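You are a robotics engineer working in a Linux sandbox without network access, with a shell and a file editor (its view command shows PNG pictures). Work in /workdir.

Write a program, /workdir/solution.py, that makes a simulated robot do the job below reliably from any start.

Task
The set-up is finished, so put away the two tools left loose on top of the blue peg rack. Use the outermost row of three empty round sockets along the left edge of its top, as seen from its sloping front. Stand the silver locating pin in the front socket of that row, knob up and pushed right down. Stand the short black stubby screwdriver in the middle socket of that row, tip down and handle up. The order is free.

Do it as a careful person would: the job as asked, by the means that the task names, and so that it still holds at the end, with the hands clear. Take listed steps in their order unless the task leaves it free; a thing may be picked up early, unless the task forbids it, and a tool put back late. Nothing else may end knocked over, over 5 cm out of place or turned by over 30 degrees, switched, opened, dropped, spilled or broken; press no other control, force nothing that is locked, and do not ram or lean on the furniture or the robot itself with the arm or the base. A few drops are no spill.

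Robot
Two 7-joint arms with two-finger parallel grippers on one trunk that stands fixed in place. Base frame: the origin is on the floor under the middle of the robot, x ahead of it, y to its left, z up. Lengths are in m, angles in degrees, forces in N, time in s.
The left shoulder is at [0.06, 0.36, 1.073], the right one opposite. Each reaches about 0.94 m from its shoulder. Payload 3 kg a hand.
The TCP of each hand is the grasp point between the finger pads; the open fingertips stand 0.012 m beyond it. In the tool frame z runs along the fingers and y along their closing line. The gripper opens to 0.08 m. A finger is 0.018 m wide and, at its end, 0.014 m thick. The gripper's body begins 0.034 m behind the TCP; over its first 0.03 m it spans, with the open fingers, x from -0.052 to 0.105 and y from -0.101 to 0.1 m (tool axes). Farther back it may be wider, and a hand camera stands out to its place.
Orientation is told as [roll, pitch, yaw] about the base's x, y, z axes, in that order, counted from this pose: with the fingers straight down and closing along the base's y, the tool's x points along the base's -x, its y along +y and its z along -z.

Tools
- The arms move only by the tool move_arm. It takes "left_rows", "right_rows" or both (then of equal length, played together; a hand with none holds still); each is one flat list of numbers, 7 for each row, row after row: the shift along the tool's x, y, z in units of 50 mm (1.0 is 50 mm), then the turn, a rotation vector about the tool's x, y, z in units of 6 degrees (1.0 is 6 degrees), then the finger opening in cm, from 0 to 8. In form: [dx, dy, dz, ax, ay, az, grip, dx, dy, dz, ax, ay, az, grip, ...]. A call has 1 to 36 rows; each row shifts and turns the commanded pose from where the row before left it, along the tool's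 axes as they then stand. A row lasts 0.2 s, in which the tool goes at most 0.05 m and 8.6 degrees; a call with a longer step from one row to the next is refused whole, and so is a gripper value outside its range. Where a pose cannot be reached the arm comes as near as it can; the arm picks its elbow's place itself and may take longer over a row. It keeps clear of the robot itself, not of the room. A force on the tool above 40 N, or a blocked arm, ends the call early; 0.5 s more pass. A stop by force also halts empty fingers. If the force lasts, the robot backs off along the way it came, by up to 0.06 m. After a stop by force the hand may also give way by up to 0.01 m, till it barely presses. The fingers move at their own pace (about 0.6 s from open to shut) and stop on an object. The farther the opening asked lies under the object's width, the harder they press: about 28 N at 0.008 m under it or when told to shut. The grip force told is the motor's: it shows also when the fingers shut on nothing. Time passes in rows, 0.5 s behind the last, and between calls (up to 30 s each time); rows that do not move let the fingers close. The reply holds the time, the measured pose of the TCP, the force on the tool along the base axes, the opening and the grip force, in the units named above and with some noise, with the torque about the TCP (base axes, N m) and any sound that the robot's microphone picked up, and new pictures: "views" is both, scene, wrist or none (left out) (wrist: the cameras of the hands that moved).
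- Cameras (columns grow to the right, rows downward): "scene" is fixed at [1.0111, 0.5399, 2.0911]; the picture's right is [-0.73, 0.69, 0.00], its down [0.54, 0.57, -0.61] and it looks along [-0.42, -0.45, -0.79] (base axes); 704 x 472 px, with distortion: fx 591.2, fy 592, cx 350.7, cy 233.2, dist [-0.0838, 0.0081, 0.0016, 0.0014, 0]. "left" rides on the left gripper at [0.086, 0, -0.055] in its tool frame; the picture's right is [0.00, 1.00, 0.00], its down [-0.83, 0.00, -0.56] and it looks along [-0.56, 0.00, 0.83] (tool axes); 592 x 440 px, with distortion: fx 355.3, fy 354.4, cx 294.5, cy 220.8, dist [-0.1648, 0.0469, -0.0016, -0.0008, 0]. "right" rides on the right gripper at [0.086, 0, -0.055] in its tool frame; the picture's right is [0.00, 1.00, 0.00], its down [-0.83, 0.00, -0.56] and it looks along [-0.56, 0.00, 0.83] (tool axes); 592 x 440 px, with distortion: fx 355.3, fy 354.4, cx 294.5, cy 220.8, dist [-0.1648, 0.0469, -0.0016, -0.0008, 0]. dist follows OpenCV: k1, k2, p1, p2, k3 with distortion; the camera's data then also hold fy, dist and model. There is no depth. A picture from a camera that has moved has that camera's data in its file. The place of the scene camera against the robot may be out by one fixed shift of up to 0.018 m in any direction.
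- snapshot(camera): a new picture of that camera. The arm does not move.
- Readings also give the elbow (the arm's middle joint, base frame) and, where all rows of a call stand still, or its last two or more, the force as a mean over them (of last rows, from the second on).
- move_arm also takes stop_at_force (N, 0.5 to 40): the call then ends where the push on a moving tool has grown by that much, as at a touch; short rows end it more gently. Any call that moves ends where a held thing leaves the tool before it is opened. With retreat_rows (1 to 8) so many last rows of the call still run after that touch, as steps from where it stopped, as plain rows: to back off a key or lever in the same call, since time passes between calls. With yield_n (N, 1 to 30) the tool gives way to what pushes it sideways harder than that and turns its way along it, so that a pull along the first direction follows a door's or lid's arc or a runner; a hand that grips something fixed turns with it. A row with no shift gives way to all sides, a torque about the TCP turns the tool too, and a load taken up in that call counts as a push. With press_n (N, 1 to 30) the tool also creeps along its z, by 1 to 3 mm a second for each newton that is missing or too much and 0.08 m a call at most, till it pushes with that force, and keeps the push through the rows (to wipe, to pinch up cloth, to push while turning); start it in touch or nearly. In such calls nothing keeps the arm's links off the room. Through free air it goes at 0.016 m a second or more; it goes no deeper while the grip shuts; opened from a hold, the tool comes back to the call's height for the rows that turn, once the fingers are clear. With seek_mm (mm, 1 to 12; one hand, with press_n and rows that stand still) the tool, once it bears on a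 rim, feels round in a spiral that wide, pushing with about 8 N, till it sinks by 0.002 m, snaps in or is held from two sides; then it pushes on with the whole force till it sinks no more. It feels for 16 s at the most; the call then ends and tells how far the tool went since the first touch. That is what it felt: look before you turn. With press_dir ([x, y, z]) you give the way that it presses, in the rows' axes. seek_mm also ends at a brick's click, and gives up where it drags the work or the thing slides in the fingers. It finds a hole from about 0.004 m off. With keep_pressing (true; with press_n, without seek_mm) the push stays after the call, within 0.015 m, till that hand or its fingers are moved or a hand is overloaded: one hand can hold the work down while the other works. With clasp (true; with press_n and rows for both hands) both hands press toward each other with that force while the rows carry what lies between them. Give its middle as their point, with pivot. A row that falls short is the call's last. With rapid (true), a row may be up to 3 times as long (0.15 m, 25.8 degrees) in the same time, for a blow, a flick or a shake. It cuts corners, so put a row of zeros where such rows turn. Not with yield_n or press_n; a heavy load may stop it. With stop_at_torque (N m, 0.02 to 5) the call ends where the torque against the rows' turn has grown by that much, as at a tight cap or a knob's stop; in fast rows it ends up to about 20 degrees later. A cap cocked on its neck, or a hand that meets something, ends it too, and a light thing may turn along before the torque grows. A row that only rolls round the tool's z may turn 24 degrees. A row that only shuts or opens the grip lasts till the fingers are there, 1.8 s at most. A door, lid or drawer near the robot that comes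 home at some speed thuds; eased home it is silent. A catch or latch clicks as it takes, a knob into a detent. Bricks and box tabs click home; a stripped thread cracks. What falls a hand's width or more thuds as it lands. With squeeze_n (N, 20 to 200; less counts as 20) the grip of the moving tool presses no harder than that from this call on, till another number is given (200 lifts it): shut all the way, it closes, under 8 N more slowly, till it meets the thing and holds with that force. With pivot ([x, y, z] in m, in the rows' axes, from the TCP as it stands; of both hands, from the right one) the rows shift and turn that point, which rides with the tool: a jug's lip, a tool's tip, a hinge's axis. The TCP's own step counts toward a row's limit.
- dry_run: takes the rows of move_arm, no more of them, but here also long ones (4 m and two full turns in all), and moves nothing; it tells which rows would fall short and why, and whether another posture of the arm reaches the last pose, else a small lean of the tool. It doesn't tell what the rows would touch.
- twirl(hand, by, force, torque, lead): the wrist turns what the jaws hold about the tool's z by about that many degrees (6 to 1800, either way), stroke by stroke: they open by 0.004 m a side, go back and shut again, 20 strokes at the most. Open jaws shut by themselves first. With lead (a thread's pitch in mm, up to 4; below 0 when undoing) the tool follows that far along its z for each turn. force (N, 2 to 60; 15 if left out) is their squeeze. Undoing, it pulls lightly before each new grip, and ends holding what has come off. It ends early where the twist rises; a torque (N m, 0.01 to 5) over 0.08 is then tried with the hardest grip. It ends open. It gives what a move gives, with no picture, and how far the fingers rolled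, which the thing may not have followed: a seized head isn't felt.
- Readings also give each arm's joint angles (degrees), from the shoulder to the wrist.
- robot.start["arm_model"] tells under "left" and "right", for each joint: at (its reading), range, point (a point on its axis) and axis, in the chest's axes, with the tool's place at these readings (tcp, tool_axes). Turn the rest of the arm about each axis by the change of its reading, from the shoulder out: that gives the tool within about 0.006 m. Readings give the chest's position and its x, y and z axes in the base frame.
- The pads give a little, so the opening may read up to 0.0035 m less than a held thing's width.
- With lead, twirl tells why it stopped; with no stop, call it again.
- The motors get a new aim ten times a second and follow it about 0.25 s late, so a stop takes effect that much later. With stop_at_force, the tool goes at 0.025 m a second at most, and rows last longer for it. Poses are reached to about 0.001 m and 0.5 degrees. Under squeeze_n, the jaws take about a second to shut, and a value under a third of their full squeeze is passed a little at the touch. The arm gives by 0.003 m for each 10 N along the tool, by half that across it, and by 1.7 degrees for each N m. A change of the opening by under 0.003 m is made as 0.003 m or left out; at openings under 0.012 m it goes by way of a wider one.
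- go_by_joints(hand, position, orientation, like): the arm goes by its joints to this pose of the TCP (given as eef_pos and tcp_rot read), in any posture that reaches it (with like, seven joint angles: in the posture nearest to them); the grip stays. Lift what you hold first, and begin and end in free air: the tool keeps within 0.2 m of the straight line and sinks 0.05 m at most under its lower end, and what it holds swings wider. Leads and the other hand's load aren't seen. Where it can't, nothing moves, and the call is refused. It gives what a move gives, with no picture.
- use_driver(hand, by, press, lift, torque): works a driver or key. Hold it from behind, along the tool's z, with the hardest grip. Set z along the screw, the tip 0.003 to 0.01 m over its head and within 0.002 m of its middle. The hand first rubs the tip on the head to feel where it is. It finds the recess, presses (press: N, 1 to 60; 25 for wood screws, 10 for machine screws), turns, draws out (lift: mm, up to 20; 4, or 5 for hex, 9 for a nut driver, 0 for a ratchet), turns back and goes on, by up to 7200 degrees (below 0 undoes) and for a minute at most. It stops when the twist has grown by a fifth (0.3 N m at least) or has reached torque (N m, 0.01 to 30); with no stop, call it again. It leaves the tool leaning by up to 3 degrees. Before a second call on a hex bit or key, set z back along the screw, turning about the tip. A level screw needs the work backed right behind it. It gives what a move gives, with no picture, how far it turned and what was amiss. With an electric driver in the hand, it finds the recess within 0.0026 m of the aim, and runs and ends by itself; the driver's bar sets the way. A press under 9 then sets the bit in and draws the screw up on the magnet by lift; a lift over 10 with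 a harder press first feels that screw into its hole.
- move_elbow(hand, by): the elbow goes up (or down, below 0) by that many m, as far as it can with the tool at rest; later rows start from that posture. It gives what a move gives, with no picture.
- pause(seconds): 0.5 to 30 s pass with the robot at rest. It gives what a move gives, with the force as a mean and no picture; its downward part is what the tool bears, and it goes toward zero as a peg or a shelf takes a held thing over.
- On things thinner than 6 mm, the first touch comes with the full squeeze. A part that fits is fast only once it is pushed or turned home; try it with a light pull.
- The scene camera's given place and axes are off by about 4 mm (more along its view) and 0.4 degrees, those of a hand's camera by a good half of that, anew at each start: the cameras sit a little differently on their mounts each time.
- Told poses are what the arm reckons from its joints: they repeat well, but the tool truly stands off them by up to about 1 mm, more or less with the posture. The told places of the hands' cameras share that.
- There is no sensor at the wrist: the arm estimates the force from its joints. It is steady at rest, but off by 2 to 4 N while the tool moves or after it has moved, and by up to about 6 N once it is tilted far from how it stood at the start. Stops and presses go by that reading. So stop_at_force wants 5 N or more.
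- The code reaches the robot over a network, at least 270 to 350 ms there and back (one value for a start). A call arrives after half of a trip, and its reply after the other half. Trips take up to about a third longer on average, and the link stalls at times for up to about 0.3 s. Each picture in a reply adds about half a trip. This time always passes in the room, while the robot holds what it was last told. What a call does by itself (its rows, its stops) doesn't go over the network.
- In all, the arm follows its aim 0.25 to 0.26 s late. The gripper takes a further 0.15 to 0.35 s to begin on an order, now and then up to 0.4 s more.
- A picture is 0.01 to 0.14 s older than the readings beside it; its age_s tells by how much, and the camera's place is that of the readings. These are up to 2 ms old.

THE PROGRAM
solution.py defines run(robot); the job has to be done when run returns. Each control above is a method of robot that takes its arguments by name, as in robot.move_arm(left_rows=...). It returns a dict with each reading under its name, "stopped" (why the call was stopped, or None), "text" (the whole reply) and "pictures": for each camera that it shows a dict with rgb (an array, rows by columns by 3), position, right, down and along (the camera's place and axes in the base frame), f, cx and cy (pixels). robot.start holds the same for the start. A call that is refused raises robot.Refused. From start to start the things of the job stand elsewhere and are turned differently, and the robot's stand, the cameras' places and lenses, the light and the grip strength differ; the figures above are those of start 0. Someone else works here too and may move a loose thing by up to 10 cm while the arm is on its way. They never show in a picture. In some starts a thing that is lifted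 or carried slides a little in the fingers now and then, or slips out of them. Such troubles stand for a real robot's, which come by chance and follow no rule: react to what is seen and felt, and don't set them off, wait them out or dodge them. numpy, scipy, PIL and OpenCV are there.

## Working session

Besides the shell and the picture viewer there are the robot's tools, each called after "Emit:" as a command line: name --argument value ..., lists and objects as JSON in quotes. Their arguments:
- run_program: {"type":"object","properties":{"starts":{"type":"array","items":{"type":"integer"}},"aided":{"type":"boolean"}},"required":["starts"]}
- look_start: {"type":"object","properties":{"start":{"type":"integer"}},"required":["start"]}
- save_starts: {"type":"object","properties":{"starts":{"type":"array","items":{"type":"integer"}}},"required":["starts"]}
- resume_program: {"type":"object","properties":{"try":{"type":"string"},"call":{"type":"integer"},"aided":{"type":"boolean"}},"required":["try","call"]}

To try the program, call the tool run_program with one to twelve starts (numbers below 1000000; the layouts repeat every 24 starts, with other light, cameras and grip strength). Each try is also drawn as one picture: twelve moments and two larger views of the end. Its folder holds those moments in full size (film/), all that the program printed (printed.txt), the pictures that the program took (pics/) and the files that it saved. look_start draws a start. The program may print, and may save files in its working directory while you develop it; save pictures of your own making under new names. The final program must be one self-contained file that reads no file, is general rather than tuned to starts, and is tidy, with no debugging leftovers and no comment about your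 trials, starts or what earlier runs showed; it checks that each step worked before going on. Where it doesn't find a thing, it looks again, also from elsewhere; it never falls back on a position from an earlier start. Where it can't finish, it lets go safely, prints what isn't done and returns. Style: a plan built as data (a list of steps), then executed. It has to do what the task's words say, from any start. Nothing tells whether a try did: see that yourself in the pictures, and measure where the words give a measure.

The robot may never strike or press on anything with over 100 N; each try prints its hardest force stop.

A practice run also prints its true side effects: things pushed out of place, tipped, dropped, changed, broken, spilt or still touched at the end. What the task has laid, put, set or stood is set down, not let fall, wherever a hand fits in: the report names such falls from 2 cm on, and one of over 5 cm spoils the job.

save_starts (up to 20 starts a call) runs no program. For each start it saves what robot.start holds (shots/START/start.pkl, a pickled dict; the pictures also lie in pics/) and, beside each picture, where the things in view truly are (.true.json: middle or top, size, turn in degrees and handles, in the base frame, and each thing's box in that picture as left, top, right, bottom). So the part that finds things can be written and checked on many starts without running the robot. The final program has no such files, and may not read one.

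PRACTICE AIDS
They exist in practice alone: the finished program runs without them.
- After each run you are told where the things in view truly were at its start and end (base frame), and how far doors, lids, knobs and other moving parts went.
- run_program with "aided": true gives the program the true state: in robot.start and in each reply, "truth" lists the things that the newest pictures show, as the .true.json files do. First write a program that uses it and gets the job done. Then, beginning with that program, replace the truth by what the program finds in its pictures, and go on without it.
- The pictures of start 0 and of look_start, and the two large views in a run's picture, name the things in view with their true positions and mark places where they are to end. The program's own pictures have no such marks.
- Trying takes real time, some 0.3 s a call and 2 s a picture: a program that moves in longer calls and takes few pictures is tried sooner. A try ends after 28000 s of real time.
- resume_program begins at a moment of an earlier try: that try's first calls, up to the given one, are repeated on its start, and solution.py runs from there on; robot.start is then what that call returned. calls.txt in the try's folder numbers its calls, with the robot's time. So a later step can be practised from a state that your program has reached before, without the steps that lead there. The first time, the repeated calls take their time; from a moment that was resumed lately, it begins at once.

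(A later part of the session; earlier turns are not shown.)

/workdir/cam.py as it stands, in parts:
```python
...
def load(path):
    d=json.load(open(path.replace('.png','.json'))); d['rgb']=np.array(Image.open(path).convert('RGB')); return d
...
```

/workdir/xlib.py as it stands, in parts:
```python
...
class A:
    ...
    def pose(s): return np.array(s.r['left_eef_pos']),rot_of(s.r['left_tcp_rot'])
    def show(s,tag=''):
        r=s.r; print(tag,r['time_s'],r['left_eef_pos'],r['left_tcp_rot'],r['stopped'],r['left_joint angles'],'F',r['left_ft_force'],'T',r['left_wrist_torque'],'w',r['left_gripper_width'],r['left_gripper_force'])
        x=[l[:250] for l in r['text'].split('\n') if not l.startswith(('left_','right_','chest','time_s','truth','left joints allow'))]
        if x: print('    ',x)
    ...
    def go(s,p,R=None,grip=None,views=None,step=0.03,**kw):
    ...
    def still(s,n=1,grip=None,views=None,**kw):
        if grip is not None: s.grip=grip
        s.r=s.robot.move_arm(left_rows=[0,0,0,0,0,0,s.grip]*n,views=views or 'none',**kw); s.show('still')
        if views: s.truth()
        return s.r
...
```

Emit:
resume_program --try "005_start4" --call 15 --aided true

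```text
start 4: the program ran to its end; ended at 139 s after 58 calls; force stops 0; side effects: stubby screwdriver is still touched; picture: runs/014_start4/film.png
truly, at the start (base frame, m): aluminium locating pin middle [0.646, 0.205, 1.084], turned 153.0 degrees; front end socket top [0.601, 0.2, 1.024], turned -90.0 degrees; stubby screwdriver middle [0.744, 0.19, 1.066], turned 38.0 degrees; centre end socket top [0.701, 0.2, 1.024], turned -90.0 degrees; black tube clamp screw middle [0.474, -0.095, 1.334], turned to 0.0 degrees (shut -360.0, open 4860.0); black tube clamp screw middle [0.459, -0.016, 1.33], turned to 0.0 degrees (shut -540.0, open 4680.0); black tube clamp screw middle [0.467, -0.205, 1.331], turned to 0.0 degrees (shut -630.0, open 4590.0); black tube clamp head middle [0.478, -0.098, 1.197], turned to -0.0 degrees (shut -169.0, open 171.0); black tube clamp head middle [0.467, -0.023, 1.194], turned to -0.0 degrees (shut -166.0, open 174.0); black tube clamp screw middle [0.468, -0.291, 1.329], turned to 0.0 degrees (shut -810.0, open 4410.0); black tube clamp head middle [0.472, -0.204, 1.196], turned to 0.0 degrees (shut -170.0, open 170.0); black tube clamp pad middle [0.48, -0.099, 1.158], slid to 0.0 (shut -0.005, open 0.054); black tube clamp pad middle [0.47, -0.025, 1.154], slid to 0.0 (shut -0.007, open 0.053); black tube clamp pad middle [0.474, -0.204, 1.155], slid to 0.0 (shut -0.008, open 0.052); black tube clamp arm middle [0.607, -0.1, 1.201], slid to 0.0 (shut -0.073, open 0.097); black tube clamp arm middle [0.594, -0.001, 1.201], slid to 0.0 (shut -0.083, open 0.087)
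truly, at the end (base frame, m): aluminium locating pin middle [0.601, 0.2, 1.077], turned 153.0 degrees; front end socket top [0.601, 0.2, 1.024], turned -90.0 degrees; stubby screwdriver middle [0.699, 0.202, 1.077], turned 112.0 degrees; centre end socket top [0.701, 0.2, 1.024], turned -90.0 degrees; black tube clamp screw middle [0.474, -0.095, 1.334], turned to 0.0 degrees (shut -360.0, open 4860.0); locking bolt head middle [0.701, 0.1, 1.097], turned to -0.0 degrees (shut 0.0, open 360.0); black tube clamp screw middle [0.459, -0.016, 1.33], turned to 0.0 degrees (shut -540.0, open 4680.0); locking bolt middle [0.701, 0.1, 1.051], turned -60.0 degrees; locking bolt head middle [0.601, 0.1, 1.097], turned to -0.0 degrees (shut 0.0, open 360.0); black tube clamp screw middle [0.467, -0.205, 1.331], turned to 0.0 degrees (shut -630.0, open 4590.0); locking bolt middle [0.601, 0.1, 1.051], turned -60.0 degrees; locking bolt head middle [0.701, 0.0, 1.097], turned to -0.0 degrees (shut 0.0, open 360.0); locking bolt middle [0.701, 0.0, 1.051], turned -60.0 degrees; black tube clamp head middle [0.478, -0.098, 1.197], turned to -0.0 degrees (shut -169.0, open 171.0); black tube clamp pad middle [0.73, -0.011, 1.154], slid to 0.0 (shut -0.012, open 0.046); black tube clamp head middle [0.467, -0.023, 1.194], turned to -0.0 degrees (shut -166.0, open 174.0)
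truly, parts that move: black tube clamp screw turns from -360 (shut) to 4860 (open) degrees: 0 at the start, 0 to 0 on the way, 0 at the end; black tube clamp screw turns from -540 (shut) to 4680 (open) degrees: 0 at the start, 0 to 0 on the way, 0 at the end; black tube clamp screw turns from -630 (shut) to 4590 (open) degrees: 0 at the start, 0 to 0 on the way, 0 at the end; black tube clamp head turns from -169 (shut) to 171 (open) degrees: -0 at the start, -0 to -0 on the way, -0 at the end; black tube clamp head turns from -166 (shut) to 174 (open) degrees: -0 at the start, -0 to -0 on the way, -0 at the end; black tube clamp screw turns from -810 (shut) to 4410 (open) degrees: 0 at the start, 0 to 0 on the way, 0 at the end; black tube clamp head turns from -170 (shut) to 170 (open) degrees: 0 at the start, 0 to 0 on the way, 0 at the end; black tube clamp pad slides from -5 (shut) to 54 (open) mm: 0 at the start, 0 to 0 on the way, 0 at the end
   SD centre [ 0.  1. 74.] handle [ 0. -3. 99.] tilt 82 yaw 87.0 [1.074, 1.173]
0 [(10.6, -0.5, 0.8), (-12.0, -0.1, 0.5)] 22.6 0.0353
7.5 [(11.0, 0.4, -1.3), (-12.2, -0.7, 2.2)] 23.2 0.0353
15 [(10.7, 0.4, -0.7), (-12.1, -0.2, 3.5)] 22.8 0.0346
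22.5 [(13.5, 0.2, 1.7), (-12.1, 0.2, 3.5)] 25.6 0.0346
30 [(13.5, 0.8, 0.5), (-13.3, 0.9, 5.6)] 26.8 0.0346
37.5 [(12.9, 0.1, 1.3), (-12.2, 0.4, 5.4)] 25.1 0.0346
45 [(12.8, 0.3, 2.0), (-10.9, 0.4, 4.7)] 23.7 0.0338
-11 [(12.1, 0.5, -2.2), (-10.8, -0.7, 1.5)] 22.9 0.0338
-22.5 [(12.9, 0.7, -1.4), (-11.4, 0.2, 0.4)] 24.3 0.0338
   SD centre [-2.  2. 27.] handle [ 0. -3. 52.] tilt 79 yaw 112.0 [1.026, 1.127]
```

```bash
cd /workdir; ls; cat cam.py; cat xlib.py; cat mont.py; ls runs
```

```text
cam.py
exp.py
m.png
m_left0.png
m_left1.png
m_scene0.png
m_scene1.png
mont.py
pics
runs
shots
solution.py
start0
t.py
tab.py
tab2.py
xlib.py
z.png
import json, numpy as np, cv2
from PIL import Image
def load(path):
    d=json.load(open(path.replace('.png','.json'))); d['rgb']=np.array(Image.open(path).convert('RGB')); return d
def KD(p): return np.array([[p['f'],0,p['cx']],[0,p['fy'],p['cy']],[0,0,1.]]),np.array(p['dist'],float)
def RM(p):
    M=np.array([p['right'],p['down'],p['along']],float); u,_,v=np.linalg.svd(M); return u@v
def proj(p,X):
    X=np.asarray(X,float); c=(X-np.array(p['position']))@RM(p).T
    x=c[...,0]/c[...,2]; y=c[...,1]/c[...,2]; k1,k2,p1,p2,k3=p['dist']; r=x*x+y*y
    g=1+k1*r+k2*r*r+k3*r**3
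    return np.stack([p['f']*(x*g+2*p1*x*y+p2*(r+2*x*x))+p['cx'],p['fy']*(y*g+p1*(r+2*y*y)+2*p2*x*y)+p['cy']],-1)
def ray(p,uv):
    K,D=KD(p); n=cv2.undistortPointsIter(np.array(uv,float).reshape(-1,1,2),K,D,None,None,(3,30,1e-9)).reshape(-1,2)
    return np.c_[n,np.ones(len(n))]@RM(p)
def tri(pairs):
    A=np.zeros((3,3));b=np.zeros(3)
    for p,uv in pairs:
        d=ray(p,uv)[0]; d/=np.linalg.norm(d); P=np.eye(3)-np.outer(d,d); A+=P;b+=P@np.array(p['position'])
    return np.linalg.solve(A,b)
def plane(p,o,u,v,nu,nv,res):
    a,b=np.meshgrid(np.arange(nu)*res,np.arange(nv)*res)
    X=np.array(o)+a[...,None]*np.array(u)+b[...,None]*np.array(v)
    m=proj(p,X).astype(np.float32)
    return cv2.remap(p['rgb'],m[...,0],m[...,1],cv2.INTER_CUBIC)
def grid(im,step):
    im=im.copy()
    for i in range(0,im.shape[0],step): im[i,::3]=(0,255,0)
    for i in range(0,im.shape[1],step): im[::3,i]=(0,255,0)
    return im
import numpy as np, pickle
from scipy.spatial.transform import Rotation as Rot
R0=np.diag([-1.,1,-1])
def rot_of(rpy): return Rot.from_euler('xyz',rpy,degrees=True).as_matrix()@R0
def frame(z,y):
    z=np.array(z,float);z/=np.linalg.norm(z);y=np.array(y,float);y-=z*(y@z);y/=np.linalg.norm(y);return np.c_[np.cross(y,z),y,z]
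class A:
    def __init__(s,robot): s.robot=robot; s.r=robot.start; s.grip=8
    def pose(s): return np.array(s.r['left_eef_pos']),rot_of(s.r['left_tcp_rot'])
    def show(s,tag=''):
        r=s.r; print(tag,r['time_s'],r['left_eef_pos'],r['left_tcp_rot'],r['stopped'],r['left_joint angles'],'F',r['left_ft_force'],'T',r['left_wrist_torque'],'w',r['left_gripper_width'],r['left_gripper_force'])
        x=[l[:250] for l in r['text'].split('\n') if not l.startswith(('left_','right_','chest','time_s','truth','left joints allow'))]
        if x: print('    ',x)
    def truth(s):
        for t in s.r.get('truth',[]):
            if 'pin' in t['name'] or 'stubby' in t['name']: print('     ',{k:v for k,v in t.items() if k!='box'})
    def go(s,p,R=None,grip=None,views=None,step=0.03,**kw):
        if grip is not None: s.grip=grip
        p0,Ra=s.pose(); R=Ra if R is None else R
        rv=Rot.from_matrix(Ra.T@R).as_rotvec(); d=np.array(p)-p0
        n=int(max(1,np.ceil(np.linalg.norm(d)/step),np.ceil(np.degrees(np.linalg.norm(rv))/7)))
        rows=[]
        for i in range(n):
            Ri=Ra@Rot.from_rotvec(rv*i/n).as_matrix()
            rows+=list(Ri.T@d/n/0.05)+list(np.degrees(rv)/n/6)+[s.grip]
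        rows+=[0,0,0,0,0,0,s.grip]*2
        s.r=s.robot.move_arm(left_rows=[float(x) for x in rows],views=views or 'none',**kw)
        s.show(str(np.round(p,4)))
        if views: s.truth()
        return s.r
    def still(s,n=1,grip=None,views=None,**kw):
        if grip is not None: s.grip=grip
        s.r=s.robot.move_arm(left_rows=[0,0,0,0,0,0,s.grip]*n,views=views or 'none',**kw); s.show('still')
        if views: s.truth()
        return s.r
def find(robot,name): return [t for t in robot.start['truth'] if name in t['name']][0]
def sd_state(r):
    t=[t for t in r['truth'] if 'stubby' in t['name']]
    if not t: return None
    t=t[0]; c=np.array(t['centre']); el=np.radians(t['tilt']); ya=np.radians(t['yaw'])
    d=c-np.array(t['handles'][0]); d/=np.linalg.norm(d)
    return c,d,t
def brief(r,f):
    s=sd_state(r)
    if s is None: print('   not seen'); return
    c,d,t=s; print('   SD centre',np.round((c-f)*1000),'handle',np.round((np.array(t['handles'][0])-f)*1000),'tilt',t['tilt'],'yaw',t['yaw'],t['foot_top_z'])
def sd_axis(r):
    c,d,t=sd_state(r); ya=np.radians(t['yaw']); el=np.radians(t['tilt'] if t['tilt']<=90 else 180-t['tilt'])
    h=np.array([np.cos(ya),np.sin(ya),0]); d=np.cos(el)*h+[0,0,-np.sin(el)]
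    return c,d,t
import sys
from PIL import Image, ImageDraw
def mont(files,out,cols=3,scale=1.0):
    ims=[Image.open(f).convert('RGB') for f in files]
    w=int(max(i.size[0] for i in ims)*scale); h=int(max(i.size[1] for i in ims)*scale)
    M=Image.new('RGB',(w*cols,h*((len(ims)+cols-1)//cols)))
    for j,im in enumerate(ims):
        im=im.resize((int(im.size[0]*scale),int(im.size[1]*scale)),Image.LANCZOS)
        ImageDraw.Draw(im).text((3,3),'/'.join(files[j].split('/')[-3:]),fill=(255,0,255))
        M.paste(im,((j%cols)*w,(j//cols)*h))
    M.save(out)
if __name__=='__main__':
    mont(sys.argv[4:],sys.argv[1],int(sys.argv[2]),float(sys.argv[3]))
003_start4
004_start4
005_start4
006_start4
007_start4
008_start4
009_start4
010_start4
011_start4
012_start4
013_start4
014_start4
```

View /workdir/start0/pics/000_scene.png

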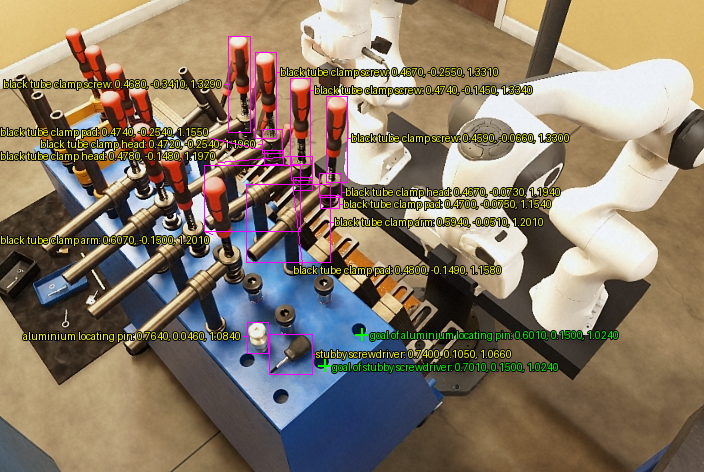

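```bash
cd /workdir; python3 - <<'E'
import json
d=json.load(open('shots/4/pics/000_scene.true.json'))
print(type(d), d.keys() if isinstance(d,dict) else len(d))
L=d if isinstance(d,list) else d.get('things',d)
for t in L:
    if 'clamp' in t['name']: continue
    print(t)
E
cat runs/005_start4/calls.txt | cut -c1-220; ls runs/005_start4; cat solution.py
```

```text
<class 'dict'> dict_keys(['time_s', 'things'])
{'name': 'aluminium locating pin', 'centre': [0.646, 0.205, 1.084], 'size': [0.033, 0.033, 0.068], 'yaw': 153.0, 'tilt': 0, 'foot_top_z': [1.05, 1.118], 'box': [283, 341, 308, 382]}
{'name': 'front end socket', 'top': [0.601, 0.2, 1.024], 'size': [0.029, 0.029], 'yaw': -90.0}
{'name': 'stubby screwdriver', 'centre': [0.744, 0.19, 1.066], 'size': [0.095, 0.036, 0.033], 'yaw': 38.0, 'tilt': 0, 'foot_top_z': [1.05, 1.083], 'handles': [[0.724, 0.174, 1.066]], 'box': [231, 376, 259, 443]}
{'name': 'centre end socket', 'top': [0.701, 0.2, 1.024], 'size': [0.029, 0.029], 'yaw': -90.0}
1 3.7 s move_arm
2 6.3 s move_arm
3 8.3 s move_arm
4 9.9 s move_arm
5 11.9 s move_arm
6 14.2 s move_arm
7 18.9 s move_arm
8 20.5 s move_arm
9 22.7 s move_arm
10 26.0 s move_arm
11 27.8 s move_arm
12 30.9 s move_arm
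13 33.1 s move_arm
14 35.1 s move_arm
15 39.5 s move_arm
16 43.1 s move_arm
17 44.9 s move_arm
18 46.8 s move_arm
19 50.1 s move_arm
calls.txt
film
film.png
pics
printed.txt
solution.py
import numpy as np, pickle
from scipy.spatial.transform import Rotation as Rot
R0=np.diag([-1.,1,-1])
def rot_of(rpy): return Rot.from_euler('xyz',rpy,degrees=True).as_matrix()@R0
def frame(z,y):
    z=np.array(z,float);z/=np.linalg.norm(z);y=np.array(y,float);y-=z*(y@z);y/=np.linalg.norm(y);return np.c_[np.cross(y,z),y,z]
class A:
    def __init__(s,robot): s.robot=robot; s.r=robot.start; s.grip=8
    def pose(s): return np.array(s.r['left_eef_pos']),rot_of(s.r['left_tcp_rot'])
    def show(s,tag=''):
        r=s.r; print(tag,r['time_s'],r['left_eef_pos'],r['left_tcp_rot'],r['stopped'],r['left_joint angles'],'F',r['left_ft_force'],'T',r['left_wrist_torque'],'w',r['left_gripper_width'],r['left_gripper_force'])
        x=[l[:250] for l in r['text'].split('\n') if not l.startswith(('left_','right_','chest','time_s','truth','left joints allow'))]
        if x: print('    ',x)
    def truth(s):
        for t in s.r.get('truth',[]):
            if 'pin' in t['name'] or 'stubby' in t['name']: print('     ',{k:v for k,v in t.items() if k!='box'})
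    def go(s,p,R=None,grip=None,views=None,step=0.03,**kw):
        if grip is not None: s.grip=grip
        p0,Ra=s.pose(); R=Ra if R is None else R
        rv=Rot.from_matrix(Ra.T@R).as_rotvec(); d=np.array(p)-p0
        n=int(max(1,np.ceil(np.linalg.norm(d)/step),np.ceil(np.degrees(np.linalg.norm(rv))/7)))
        rows=[]
        for i in range(n):
            Ri=Ra@Rot.from_rotvec(rv*i/n).as_matrix()
            rows+=list(Ri.T@d/n/0.05)+list(np.degrees(rv)/n/6)+[s.grip]
        rows+=[0,0,0,0,0,0,s.grip]*2
        s.r=s.robot.move_arm(left_rows=[float(x) for x in rows],views=views or 'none',**kw)
        s.show(str(np.round(p,4)))
        if views: s.truth()
        return s.r
    def still(s,n=1,grip=None,views=None,**kw):
        if grip is not None: s.grip=grip
        s.r=s.robot.move_arm(left_rows=[0,0,0,0,0,0,s.grip]*n,views=views or 'none',**kw); s.show('still')
        if views: s.truth()
        return s.r
def find(robot,name): return [t for t in robot.start['truth'] if name in t['name']][0]
def sd_state(r):
    t=[t for t in r['truth'] if 'stubby' in t['name']]
    if not t: return None
    t=t[0]; c=np.array(t['centre']); el=np.radians(t['tilt']); ya=np.radians(t['yaw'])
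    d=c-np.array(t['handles'][0]); d/=np.linalg.norm(d)
    return c,d,t
def brief(r,f):
    s=sd_state(r)
    if s is None: print('   not seen'); return
    c,d,t=s; print('   SD centre',np.round((c-f)*1000),'handle',np.round((np.array(t['handles'][0])-f)*1000),'tilt',t['tilt'],'yaw',t['yaw'],t['foot_top_z'])
def sd_axis(r):
    c,d,t=sd_state(r); ya=np.radians(t['yaw']); el=np.radians(t['tilt'] if t['tilt']<=90 else 180-t['tilt'])
    h=np.array([np.cos(ya),np.sin(ya),0]); d=np.cos(el)*h+[0,0,-np.sin(el)]
    return c,d,t
def run(robot):
    a=A(robot); a.truth=lambda:None; a.show=lambda tag='':None
    a.grip=0; f=np.array([0.701,0.2,1.05])
    a.go(f+[0,0,0.10],frame([0,-np.sin(.9),-np.cos(.9)],[1,0,0]))
    r=a.still(1,views='wrist'); brief(r,f); c,d,t=sd_axis(r); p,R0_=a.pose()
    up=np.cross(R0_[:,1],d); up*=np.sign(up[1]); up/=np.linalg.norm(up)
    tip=R0_.T@(c+0.0475*d-0.009*up-p)
    a.go(f+[0,0,0.005]-R0_@tip,R0_)
    for yaw in [0,7.5,15,22.5,30,37.5,45,-11,-22.5]:
        R=Rot.from_euler('z',-yaw,degrees=True).as_matrix()@R0_; g=f+[0,0,-0.02]-R@tip; out=[]
        a.go(g,R)
        for s in (1,-1):
            a.go(g+s*0.009*R[:,1],R)
            r=a.go(g+s*0.022*R[:,1],R,step=0.001,stop_at_force=6)
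            out.append((np.round((a.pose()[0]-g)@R[:,1]*1000,1),np.round((a.pose()[0]-g)@np.cross(R[:,1],[0,0,1])*1000,1),np.round(np.array(r['left_ft_force'])@R[:,1],1)))
        print(yaw,[tuple(map(float,o)) for o in out],round(out[0][0]-out[1][0],1),r['left_gripper_width'])
        a.go(g,R)
    r=a.still(1,views='wrist'); brief(r,f)
```

```bash
cd /workdir; cat runs/005_start4/printed.txt | cut -c1-330 | head -70; ls runs/005_start4/pics
```

```text
[0.646 0.208 1.17 ] 3.7 [0.6467, 0.2079, 1.1698] [0.1, -0.1, -90.0] None [15.1, 7.8, -0.6, 94.1, 0.1, 78.0, -75.6] F [1.4, 0.8, -0.6] T [-0.13, 0.11, -0.01] w 0.0599 0.1
      {'name': 'aluminium locating pin', 'centre': [0.646, 0.205, 1.084], 'size': [0.033, 0.033, 0.068], 'yaw': 153.0, 'tilt': 0, 'foot_top_z': [1.05, 1.118]}
      {'name': 'stubby screwdriver', 'centre': [0.744, 0.19, 1.066], 'size': [0.095, 0.036, 0.033], 'yaw': 38.0, 'tilt': 0, 'foot_top_z': [1.05, 1.083], 'handles': [[0.724, 0.174, 1.066]]}
[0.646 0.208 1.086] 6.3 [0.6458, 0.2092, 1.0859] [0.1, -0.1, -90.0] None [14.8, 9.2, -0.3, 104.6, 0.1, 66.1, -75.6] F [1.9, -0.2, 0.5] T [-0.06, 0.11, 0.02] w 0.0599 0.1
      {'name': 'aluminium locating pin', 'centre': [0.646, 0.205, 1.084], 'size': [0.033, 0.033, 0.068], 'yaw': 153.0, 'tilt': 0, 'foot_top_z': [1.05, 1.118]}
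      {'name': 'stubby screwdriver', 'centre': [0.744, 0.19, 1.066], 'size': [0.095, 0.036, 0.033], 'yaw': 38.0, 'tilt': 0, 'foot_top_z': [1.05, 1.083], 'handles': [[0.724, 0.174, 1.066]]}
still 8.3 [0.6457, 0.209, 1.0854] [-0.1, 0.2, -90.0] None [14.8, 9.3, -0.3, 104.4, -0.1, 66.4, -75.4] F [0.4, -1.5, 0.5] T [0.13, 0.03, -0.07] w 0.032 27.9
      {'name': 'aluminium locating pin', 'centre': [0.646, 0.205, 1.084], 'size': [0.033, 0.033, 0.068], 'yaw': 153.0, 'tilt': 0, 'foot_top_z': [1.05, 1.118]}
      {'name': 'stubby screwdriver', 'centre': [0.744, 0.19, 1.066], 'size': [0.095, 0.036, 0.033], 'yaw': 38.0, 'tilt': 0, 'foot_top_z': [1.05, 1.083], 'handles': [[0.724, 0.174, 1.066]]}
[0.646 0.208 1.096] 9.9 [0.6454, 0.2077, 1.0962] [-0.1, 0.2, -90.0] None [14.8, 9.0, -0.2, 103.2, -0.1, 67.9, -75.3] F [-0.4, -2.5, -1.8] T [0.11, -0.16, 0.04] w 0.032 27.7
      {'name': 'aluminium locating pin', 'centre': [0.645, 0.203, 1.095], 'size': [0.033, 0.033, 0.068], 'yaw': 153.0, 'tilt': 0, 'foot_top_z': [1.061, 1.129]}
      {'name': 'stubby screwdriver', 'centre': [0.744, 0.19, 1.066], 'size': [0.095, 0.036, 0.033], 'yaw': 38.0, 'tilt': 0, 'foot_top_z': [1.05, 1.083], 'handles': [[0.724, 0.174, 1.066]]}
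[0.601 0.203 1.096] 11.9 [0.6012, 0.2032, 1.0954] [0.2, -0.2, -89.9] None [15.5, 1.6, 0.6, 113.0, 0.1, 65.2, -73.8] F [2.0, -0.7, -0.2] T [-0.07, 0.07, 0.06] w 0.032 28.1
      {'name': 'aluminium locating pin', 'centre': [0.601, 0.199, 1.094], 'size': [0.033, 0.033, 0.068], 'yaw': 153.0, 'tilt': 1, 'foot_top_z': [1.06, 1.128]}
      {'name': 'stubby screwdriver', 'centre': [0.744, 0.19, 1.066], 'size': [0.095, 0.036, 0.033], 'yaw': 38.0, 'tilt': 0, 'foot_top_z': [1.05, 1.083], 'handles': [[0.724, 0.174, 1.066]]}
[0.601 0.203 1.06 ] 14.2 [0.6016, 0.2032, 1.0849] [0.3, -0.4, -90.0] stopped in row 7 (left hand): the force on the tool changed by as much as was asked; the commanded pose now lies on the row's line, as far along as the tool got [15.4, 1.9, 0.7, 114.1, 0.3, 63.5, -74.0] F [1.3, -0.3, -0.2] T [0.01, -0.03, 0.02] w 0.032 28.3
     ["stopped in row 7 (left hand): the force on the tool changed by as much as was asked; the commanded pose now lies on the row's line, as far along as the tool got"]
      {'name': 'aluminium locating pin', 'centre': [0.601, 0.199, 1.084], 'size': [0.033, 0.033, 0.068], 'yaw': 153.0, 'tilt': 1, 'foot_top_z': [1.049, 1.118]}
      {'name': 'stubby screwdriver', 'centre': [0.744, 0.19, 1.066], 'size': [0.095, 0.036, 0.033], 'yaw': 38.0, 'tilt': 0, 'foot_top_z': [1.05, 1.083], 'handles': [[0.724, 0.174, 1.066]]}
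still 18.9 [0.6006, 0.2042, 1.078] [0.5, -0.2, -89.9] stopped in row 5 (left hand): it sank and bears again, or is held from two sides; the commanded pose is now the measured one [15.3, 2.0, 0.7, 115.2, 0.0, 62.3, -73.9] F [0.6, -0.6, -0.2] T [-0.05, 0.04, -0.01] w 0.032 28.0
     ['the left tool went since the first touch: [-0.0009, 0.0011, -0.0073]', 'stopped in row 5 (left hand): it sank and bears again, or is held from two sides; the commanded pose is now the measured one']
      {'name': 'aluminium locating pin', 'centre': [0.601, 0.2, 1.077], 'size': [0.033, 0.033, 0.068], 'yaw': 153.0, 'tilt': 1, 'foot_top_z': [1.042, 1.111]}
      {'name': 'stubby screwdriver', 'centre': [0.744, 0.19, 1.066], 'size': [0.095, 0.036, 0.033], 'yaw': 38.0, 'tilt': 0, 'foot_top_z': [1.05, 1.083], 'handles': [[0.724, 0.174, 1.066]]}
still 20.5 [0.6006, 0.2042, 1.0781] [0.5, -0.2, -90.0] None [15.3, 2.0, 0.8, 115.2, 0.0, 62.3, -73.9] F [0.6, -0.7, -0.2] T [-0.05, 0.11, 0.02] w 0.0601 0.0
      {'name': 'aluminium locating pin', 'centre': [0.601, 0.2, 1.077], 'size': [0.033, 0.033, 0.068], 'yaw': 153.0, 'tilt': 1, 'foot_top_z': [1.042, 1.111]}
      {'name': 'stubby screwdriver', 'centre': [0.744, 0.19, 1.066], 'size': [0.095, 0.036, 0.033], 'yaw': 38.0, 'tilt': 0, 'foot_top_z': [1.05, 1.083], 'handles': [[0.724, 0.174, 1.066]]}
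[0.601 0.203 1.17 ] 22.7 [0.6008, 0.2028, 1.1704] [0.2, 0.2, -89.9] None [15.2, -0.1, 1.1, 103.9, -0.3, 76.0, -73.6] F [1.7, -2.3, 0.0] T [0.11, 0.19, -0.1] w 0.0601 0.1
      {'name': 'aluminium locating pin', 'centre': [0.601, 0.2, 1.077], 'size': [0.033, 0.033, 0.068], 'yaw': 153.0, 'tilt': 1, 'foot_top_z': [1.042, 1.111]}
      {'name': 'stubby screwdriver', 'centre': [0.744, 0.19, 1.066], 'size': [0.095, 0.036, 0.033], 'yaw': 38.0, 'tilt': 0, 'foot_top_z': [1.05, 1.083], 'handles': [[0.724, 0.174, 1.066]]}
[[ 6.82437331e-01  6.15661475e-01  3.94005377e-01]
 [ 5.33178478e-01 -7.88010754e-01  3.07830738e-01]
 [ 5.00000000e-01  1.08257478e-19 -8.66025404e-01]]
[0.6925 0.1494 1.1553] 26.0 [0.6933, 0.149, 1.1548] [-0.2, 29.6, -142.0] None [19.7, 11.2, 5.1, 97.2, -31.4, 61.1, -104.4] F [-0.3, 0.8, -0.3] T [-0.11, 0.12, -0.15] w 0.0601 0.0
      {'name': 'aluminium locating pin', 'centre': [0.601, 0.2, 1.077], 'size': [0.033, 0.033, 0.068], 'yaw': 153.0, 'tilt': 1, 'foot_top_z': [1.042, 1.111]}
      {'name': 'stubby screwdriver', 'centre': [0.744, 0.19, 1.066], 'size': [0.095, 0.036, 0.033], 'yaw': 38.0, 'tilt': 0, 'foot_top_z': [1.05, 1.083], 'handles': [[0.724, 0.174, 1.066]]}
[0.7043 0.1586 1.1093] 27.8 [0.7044, 0.159, 1.1093] [0.3, 30.1, -142.1] None [18.7, 13.4, 4.3, 100.9, -33.5, 54.5, -102.3] F [-0.8, -1.6, 0.7] T [-0.06, 0.2, 0.08] w 0.0601 0.0
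[0.724 0.174 1.069] 30.9 [0.7232, 0.174, 1.0695] [-0.3, 30.1, -141.9] None [17.6, 17.6, 3.2, 100.6, -35.1, 50.8, -101.4] F [1.7, -2.0, 1.5] T [0.16, 0.21, 0.16] w 0.0601 0.1
      {'name': 'aluminium locating pin', 'centre': [0.601, 0.2, 1.077], 'size': [0.033, 0.033, 0.068], 'yaw': 153.0, 'tilt': 1, 'foot_top_z': [1.042, 1.111]}
      {'name': 'stubby screwdriver', 'centre': [0.744, 0.19, 1.066], 'size': [0.095, 0.036, 0.033], 'yaw': 38.0, 'tilt': 0, 'foot_top_z': [1.05, 1.083], 'handles': [[0.724, 0.174, 1.066]]}
still 33.1 [0.7232, 0.174, 1.0695] [-0.3, 30.1, -141.9] None [17.6, 17.6, 3.2, 100.6, -35.1, 50.8, -101.4] F [1.4, -2.0, 1.3] T [0.14, 0.18, 0.17] w 0.0355 27.8
      {'name': 'aluminium locating pin', 'centre': [0.601, 0.2, 1.077], 'size': [0.033, 0.033, 0.068], 'yaw': 153.0, 'tilt': 1, 'foot_top_z': [1.042, 1.111]}
      {'name': 'stubby screwdriver', 'centre': [0.744, 0.19, 1.066], 'size': [0.095, 0.036, 0.033], 'yaw': 38.0, 'tilt': 0, 'foot_top_z': [1.05, 1.083], 'handles': [[0.724, 0.174, 1.066]]}
[0.724 0.174 1.146] 35.1 [0.7242, 0.1745, 1.1461] [0.3, 30.0, -141.7] None [17.2, 14.6, 4.4, 94.3, -31.4, 58.7, -106.8] F [2.1, -1.0, -0.5] T [0.07, 0.34, 0.11] w 0.0353 27.5
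      {'name': 'aluminium locating pin', 'centre': [0.601, 0.2, 1.077], 'size': [0.033, 0.033, 0.068], 'yaw': 153.0, 'tilt': 1, 'foot_top_z': [1.042, 1.111]}
      {'name': 'stubby screwdriver', 'centre': [0.745, 0.19, 1.143], 'size': [0.095, 0.036, 0.033], 'yaw': 38.0, 'tilt': 0, 'foot_top_z': [1.126, 1.16], 'handles': [[0.724, 0.174, 1.143]]}
[[ 0.         1.         0.       ]
 [ 0.5        0.        -0.8660254]
 [-0.8660254  0.        -0.5      ]]
[0.701 0.2   1.15 ] 39.5 [0.7012, 0.1999, 1.1495] [0.2, -60.0, -90.6] None [-9.8, 17.6, 10.9, 95.4, 58.9, 77.5, -109.2] F [0.7, -2.2, -0.5] T [-0.15, -0.4, -0.12] w 0.0353 28.0
      {'name': 'aluminium locating pin', 'centre': [0.601, 0.2, 1.077], 'size': [0.033, 0.033, 0.068], 'yaw': 153.0, 'tilt': 1, 'foot_top_z': [1.042, 1.111]}
      {'name': 'stubby screwdriver', 'centre': [0.702, 0.197, 1.123], 'size': [0.095, 0.036, 0.033], 'yaw': -4.0, 'tilt': 90, 'foot_top_z': [1.075, 1.171], 'handles': [[0.701, 0.196, 1.149]]}
[0.701 0.2   1.07 ] 43.1 [0.701, 0.1999, 1.098] [0.3, -59.9, -90.2] stopped in row 13 (left hand): the force on the tool changed by as much as was asked; the commanded pose now lies on the row's line, as far along as the tool got [-9.6, 19.8, 11.2, 99.0, 59.9, 73.7, -114.0] F [1.6, -3.3, 0.1] T [-0.01, -0.44, -0.17] w 0.0353 28.
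     ["stopped in row 13 (left hand): the force on the tool changed by as much as was asked; the commanded pose now lies on the row's line, as far along as the tool got"]
      {'name': 'aluminium locating pin', 'centre': [0.601, 0.2, 1.077], 'size': [0.033, 0.033, 0.068], 'yaw': 153.0, 'tilt': 1, 'foot_top_z': [1.042, 1.111]}
      {'name': 'stubby screwdriver', 'centre': [0.702, 0.197, 1.071], 'size': [0.095, 0.036, 0.033], 'yaw': 8.0, 'tilt': 90, 'foot_top_z': [1.024, 1.119], 'handles': [[0.701, 0.196, 1.097]]}
still 44.9 [0.7009, 0.2004, 1.0983] [0.3, -59.9, -90.2] None [-9.6, 19.8, 11.2, 99.0, 59.9, 73.7, -114.0] F [1.6, -1.8, 1.7] T [0.08, -0.37, -0.17] w 0.0603 0.0
      {'name': 'aluminium locating pin', 'centre': [0.601, 0.2, 1.077], 'size': [0.033, 0.033, 0.068], 'yaw': 153.0, 'tilt': 1, 'foot_top_z': [1.042, 1.111]}
      {'name': 'stubby screwdriver', 'centre': [0.697, 0.211, 1.065], 'size': [0.095, 0.036, 0.033], 'yaw': -76.0, 'tilt': 110, 'foot_top_z': [1.014, 1.117], 'handles': [[0.695, 0.219, 1.09]]}
[0.7009 0.2437 1.1233] 46.8 [0.7013, 0.2431, 1.1228] [-0.5, -60.2, -89.6] None [-12.7, 19.1, 9.5, 96.5, 58.4, 79.6, -113.0] F [0.1, -3.3, 0.0] T [-0.05, -0.43, 0.01] w 0.0603 0.0
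     ['heard: thud']
      {'name': 'aluminium locating pin', 'centre': [0.601, 0.2, 1.077], 'size': [0.033, 0.033, 0.068], 'yaw': 153.0, 'tilt': 1, 'foot_top_z': [1.042, 1.111]}
      {'name': 'stubby screwdriver', 'centre': [0.684, 0.349, 0.174], 'size': [0.095, 0.036, 0.033], 'yaw': -6.0, 'tilt': 103, 'foot_top_z': [0.123, 0.226], 'handles': [[0.667, 0.35, 0.195]]}
[0.701 0.25  1.2  ] 50.1 [0.7002, 0.2496, 1.2006] [-0.1, 0.3, -89.7] None [5.7, 17.6, 5.2, 76.1, -1.8, 86.6, -78.9] F [1.3, -2.5, -0.8] T [0.14, 0.08, -0.08] w 0.0603 0.2
     ['heard: thud']
      {'name': 'aluminium locating pin', 'centre': [0.601, 0.2, 1.077], 'size': [0.033, 0.033, 0.068], 'yaw': 153.0, 'tilt': 1, 'foot_top_z': [1.042, 1.111]}
      {'name': 'stubby screwdriver', 'centre': [0.607, 0.32, 0.016], 'size': [0.095, 0.036, 0.033], 'yaw': -148.0, 'tilt': 64, 'foot_top_z': [-0.01, 0.043], 'handles': [[0.629, 0.334, 0.018]]}
000_left.json
000_left.png
000_right.json
000_right.png
000_scene.json
000_scene.png
001_left.json
001_left.png
002_left.json
002_left.png
004_left.json
004_left.png
005_left.json
005_left.png
006_left.json
006_left.png
008_left.json
008_left.png
009_left.json
009_left.png
011_left.json
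011_left.png
012_left.json
012_left.png
012_scene.json
012_scene.png
013_left.json
013_left.png
016_left.json
016_left.png
017_left.json
017_left.png
019_left.json
019_left.png
020_left.json
020_left.png
020_scene.json
020_scene.png
021_left.json
021_left.png
021_scene.json
021_scene.png
022_left.json
022_left.png
022_scene.json
022_scene.png
023_left.json
023_left.png
023_scene.json
023_scene.png
024_left.json
024_left.png
024_scene.json
024_scene.png
```

```bash
cd /workdir; cat > exp.py <<'E'
def run(robot):
    a=A(robot); a.grip=0; f=np.array([0.601,0.2,1.05])
    a.show('start')
    a.truth=lambda:print('    ',[ (t['centre'],t['tilt']) for t in a.r['truth'] if 'pin' in t['name']])
    for F in (10,15,20,25,30):
        a.still(10,press_n=F,views='wrist')
    p,R=a.pose()
    a.go(p+[0,0,0.004],R,step=0.001); a.still(3,views='wrist')
    a.go(p+[0,0,-0.03],R,step=0.002,stop_at_force=35); a.still(3,views='wrist')
E
cat xlib.py exp.py > solution.py
```

```text
(no output)
```

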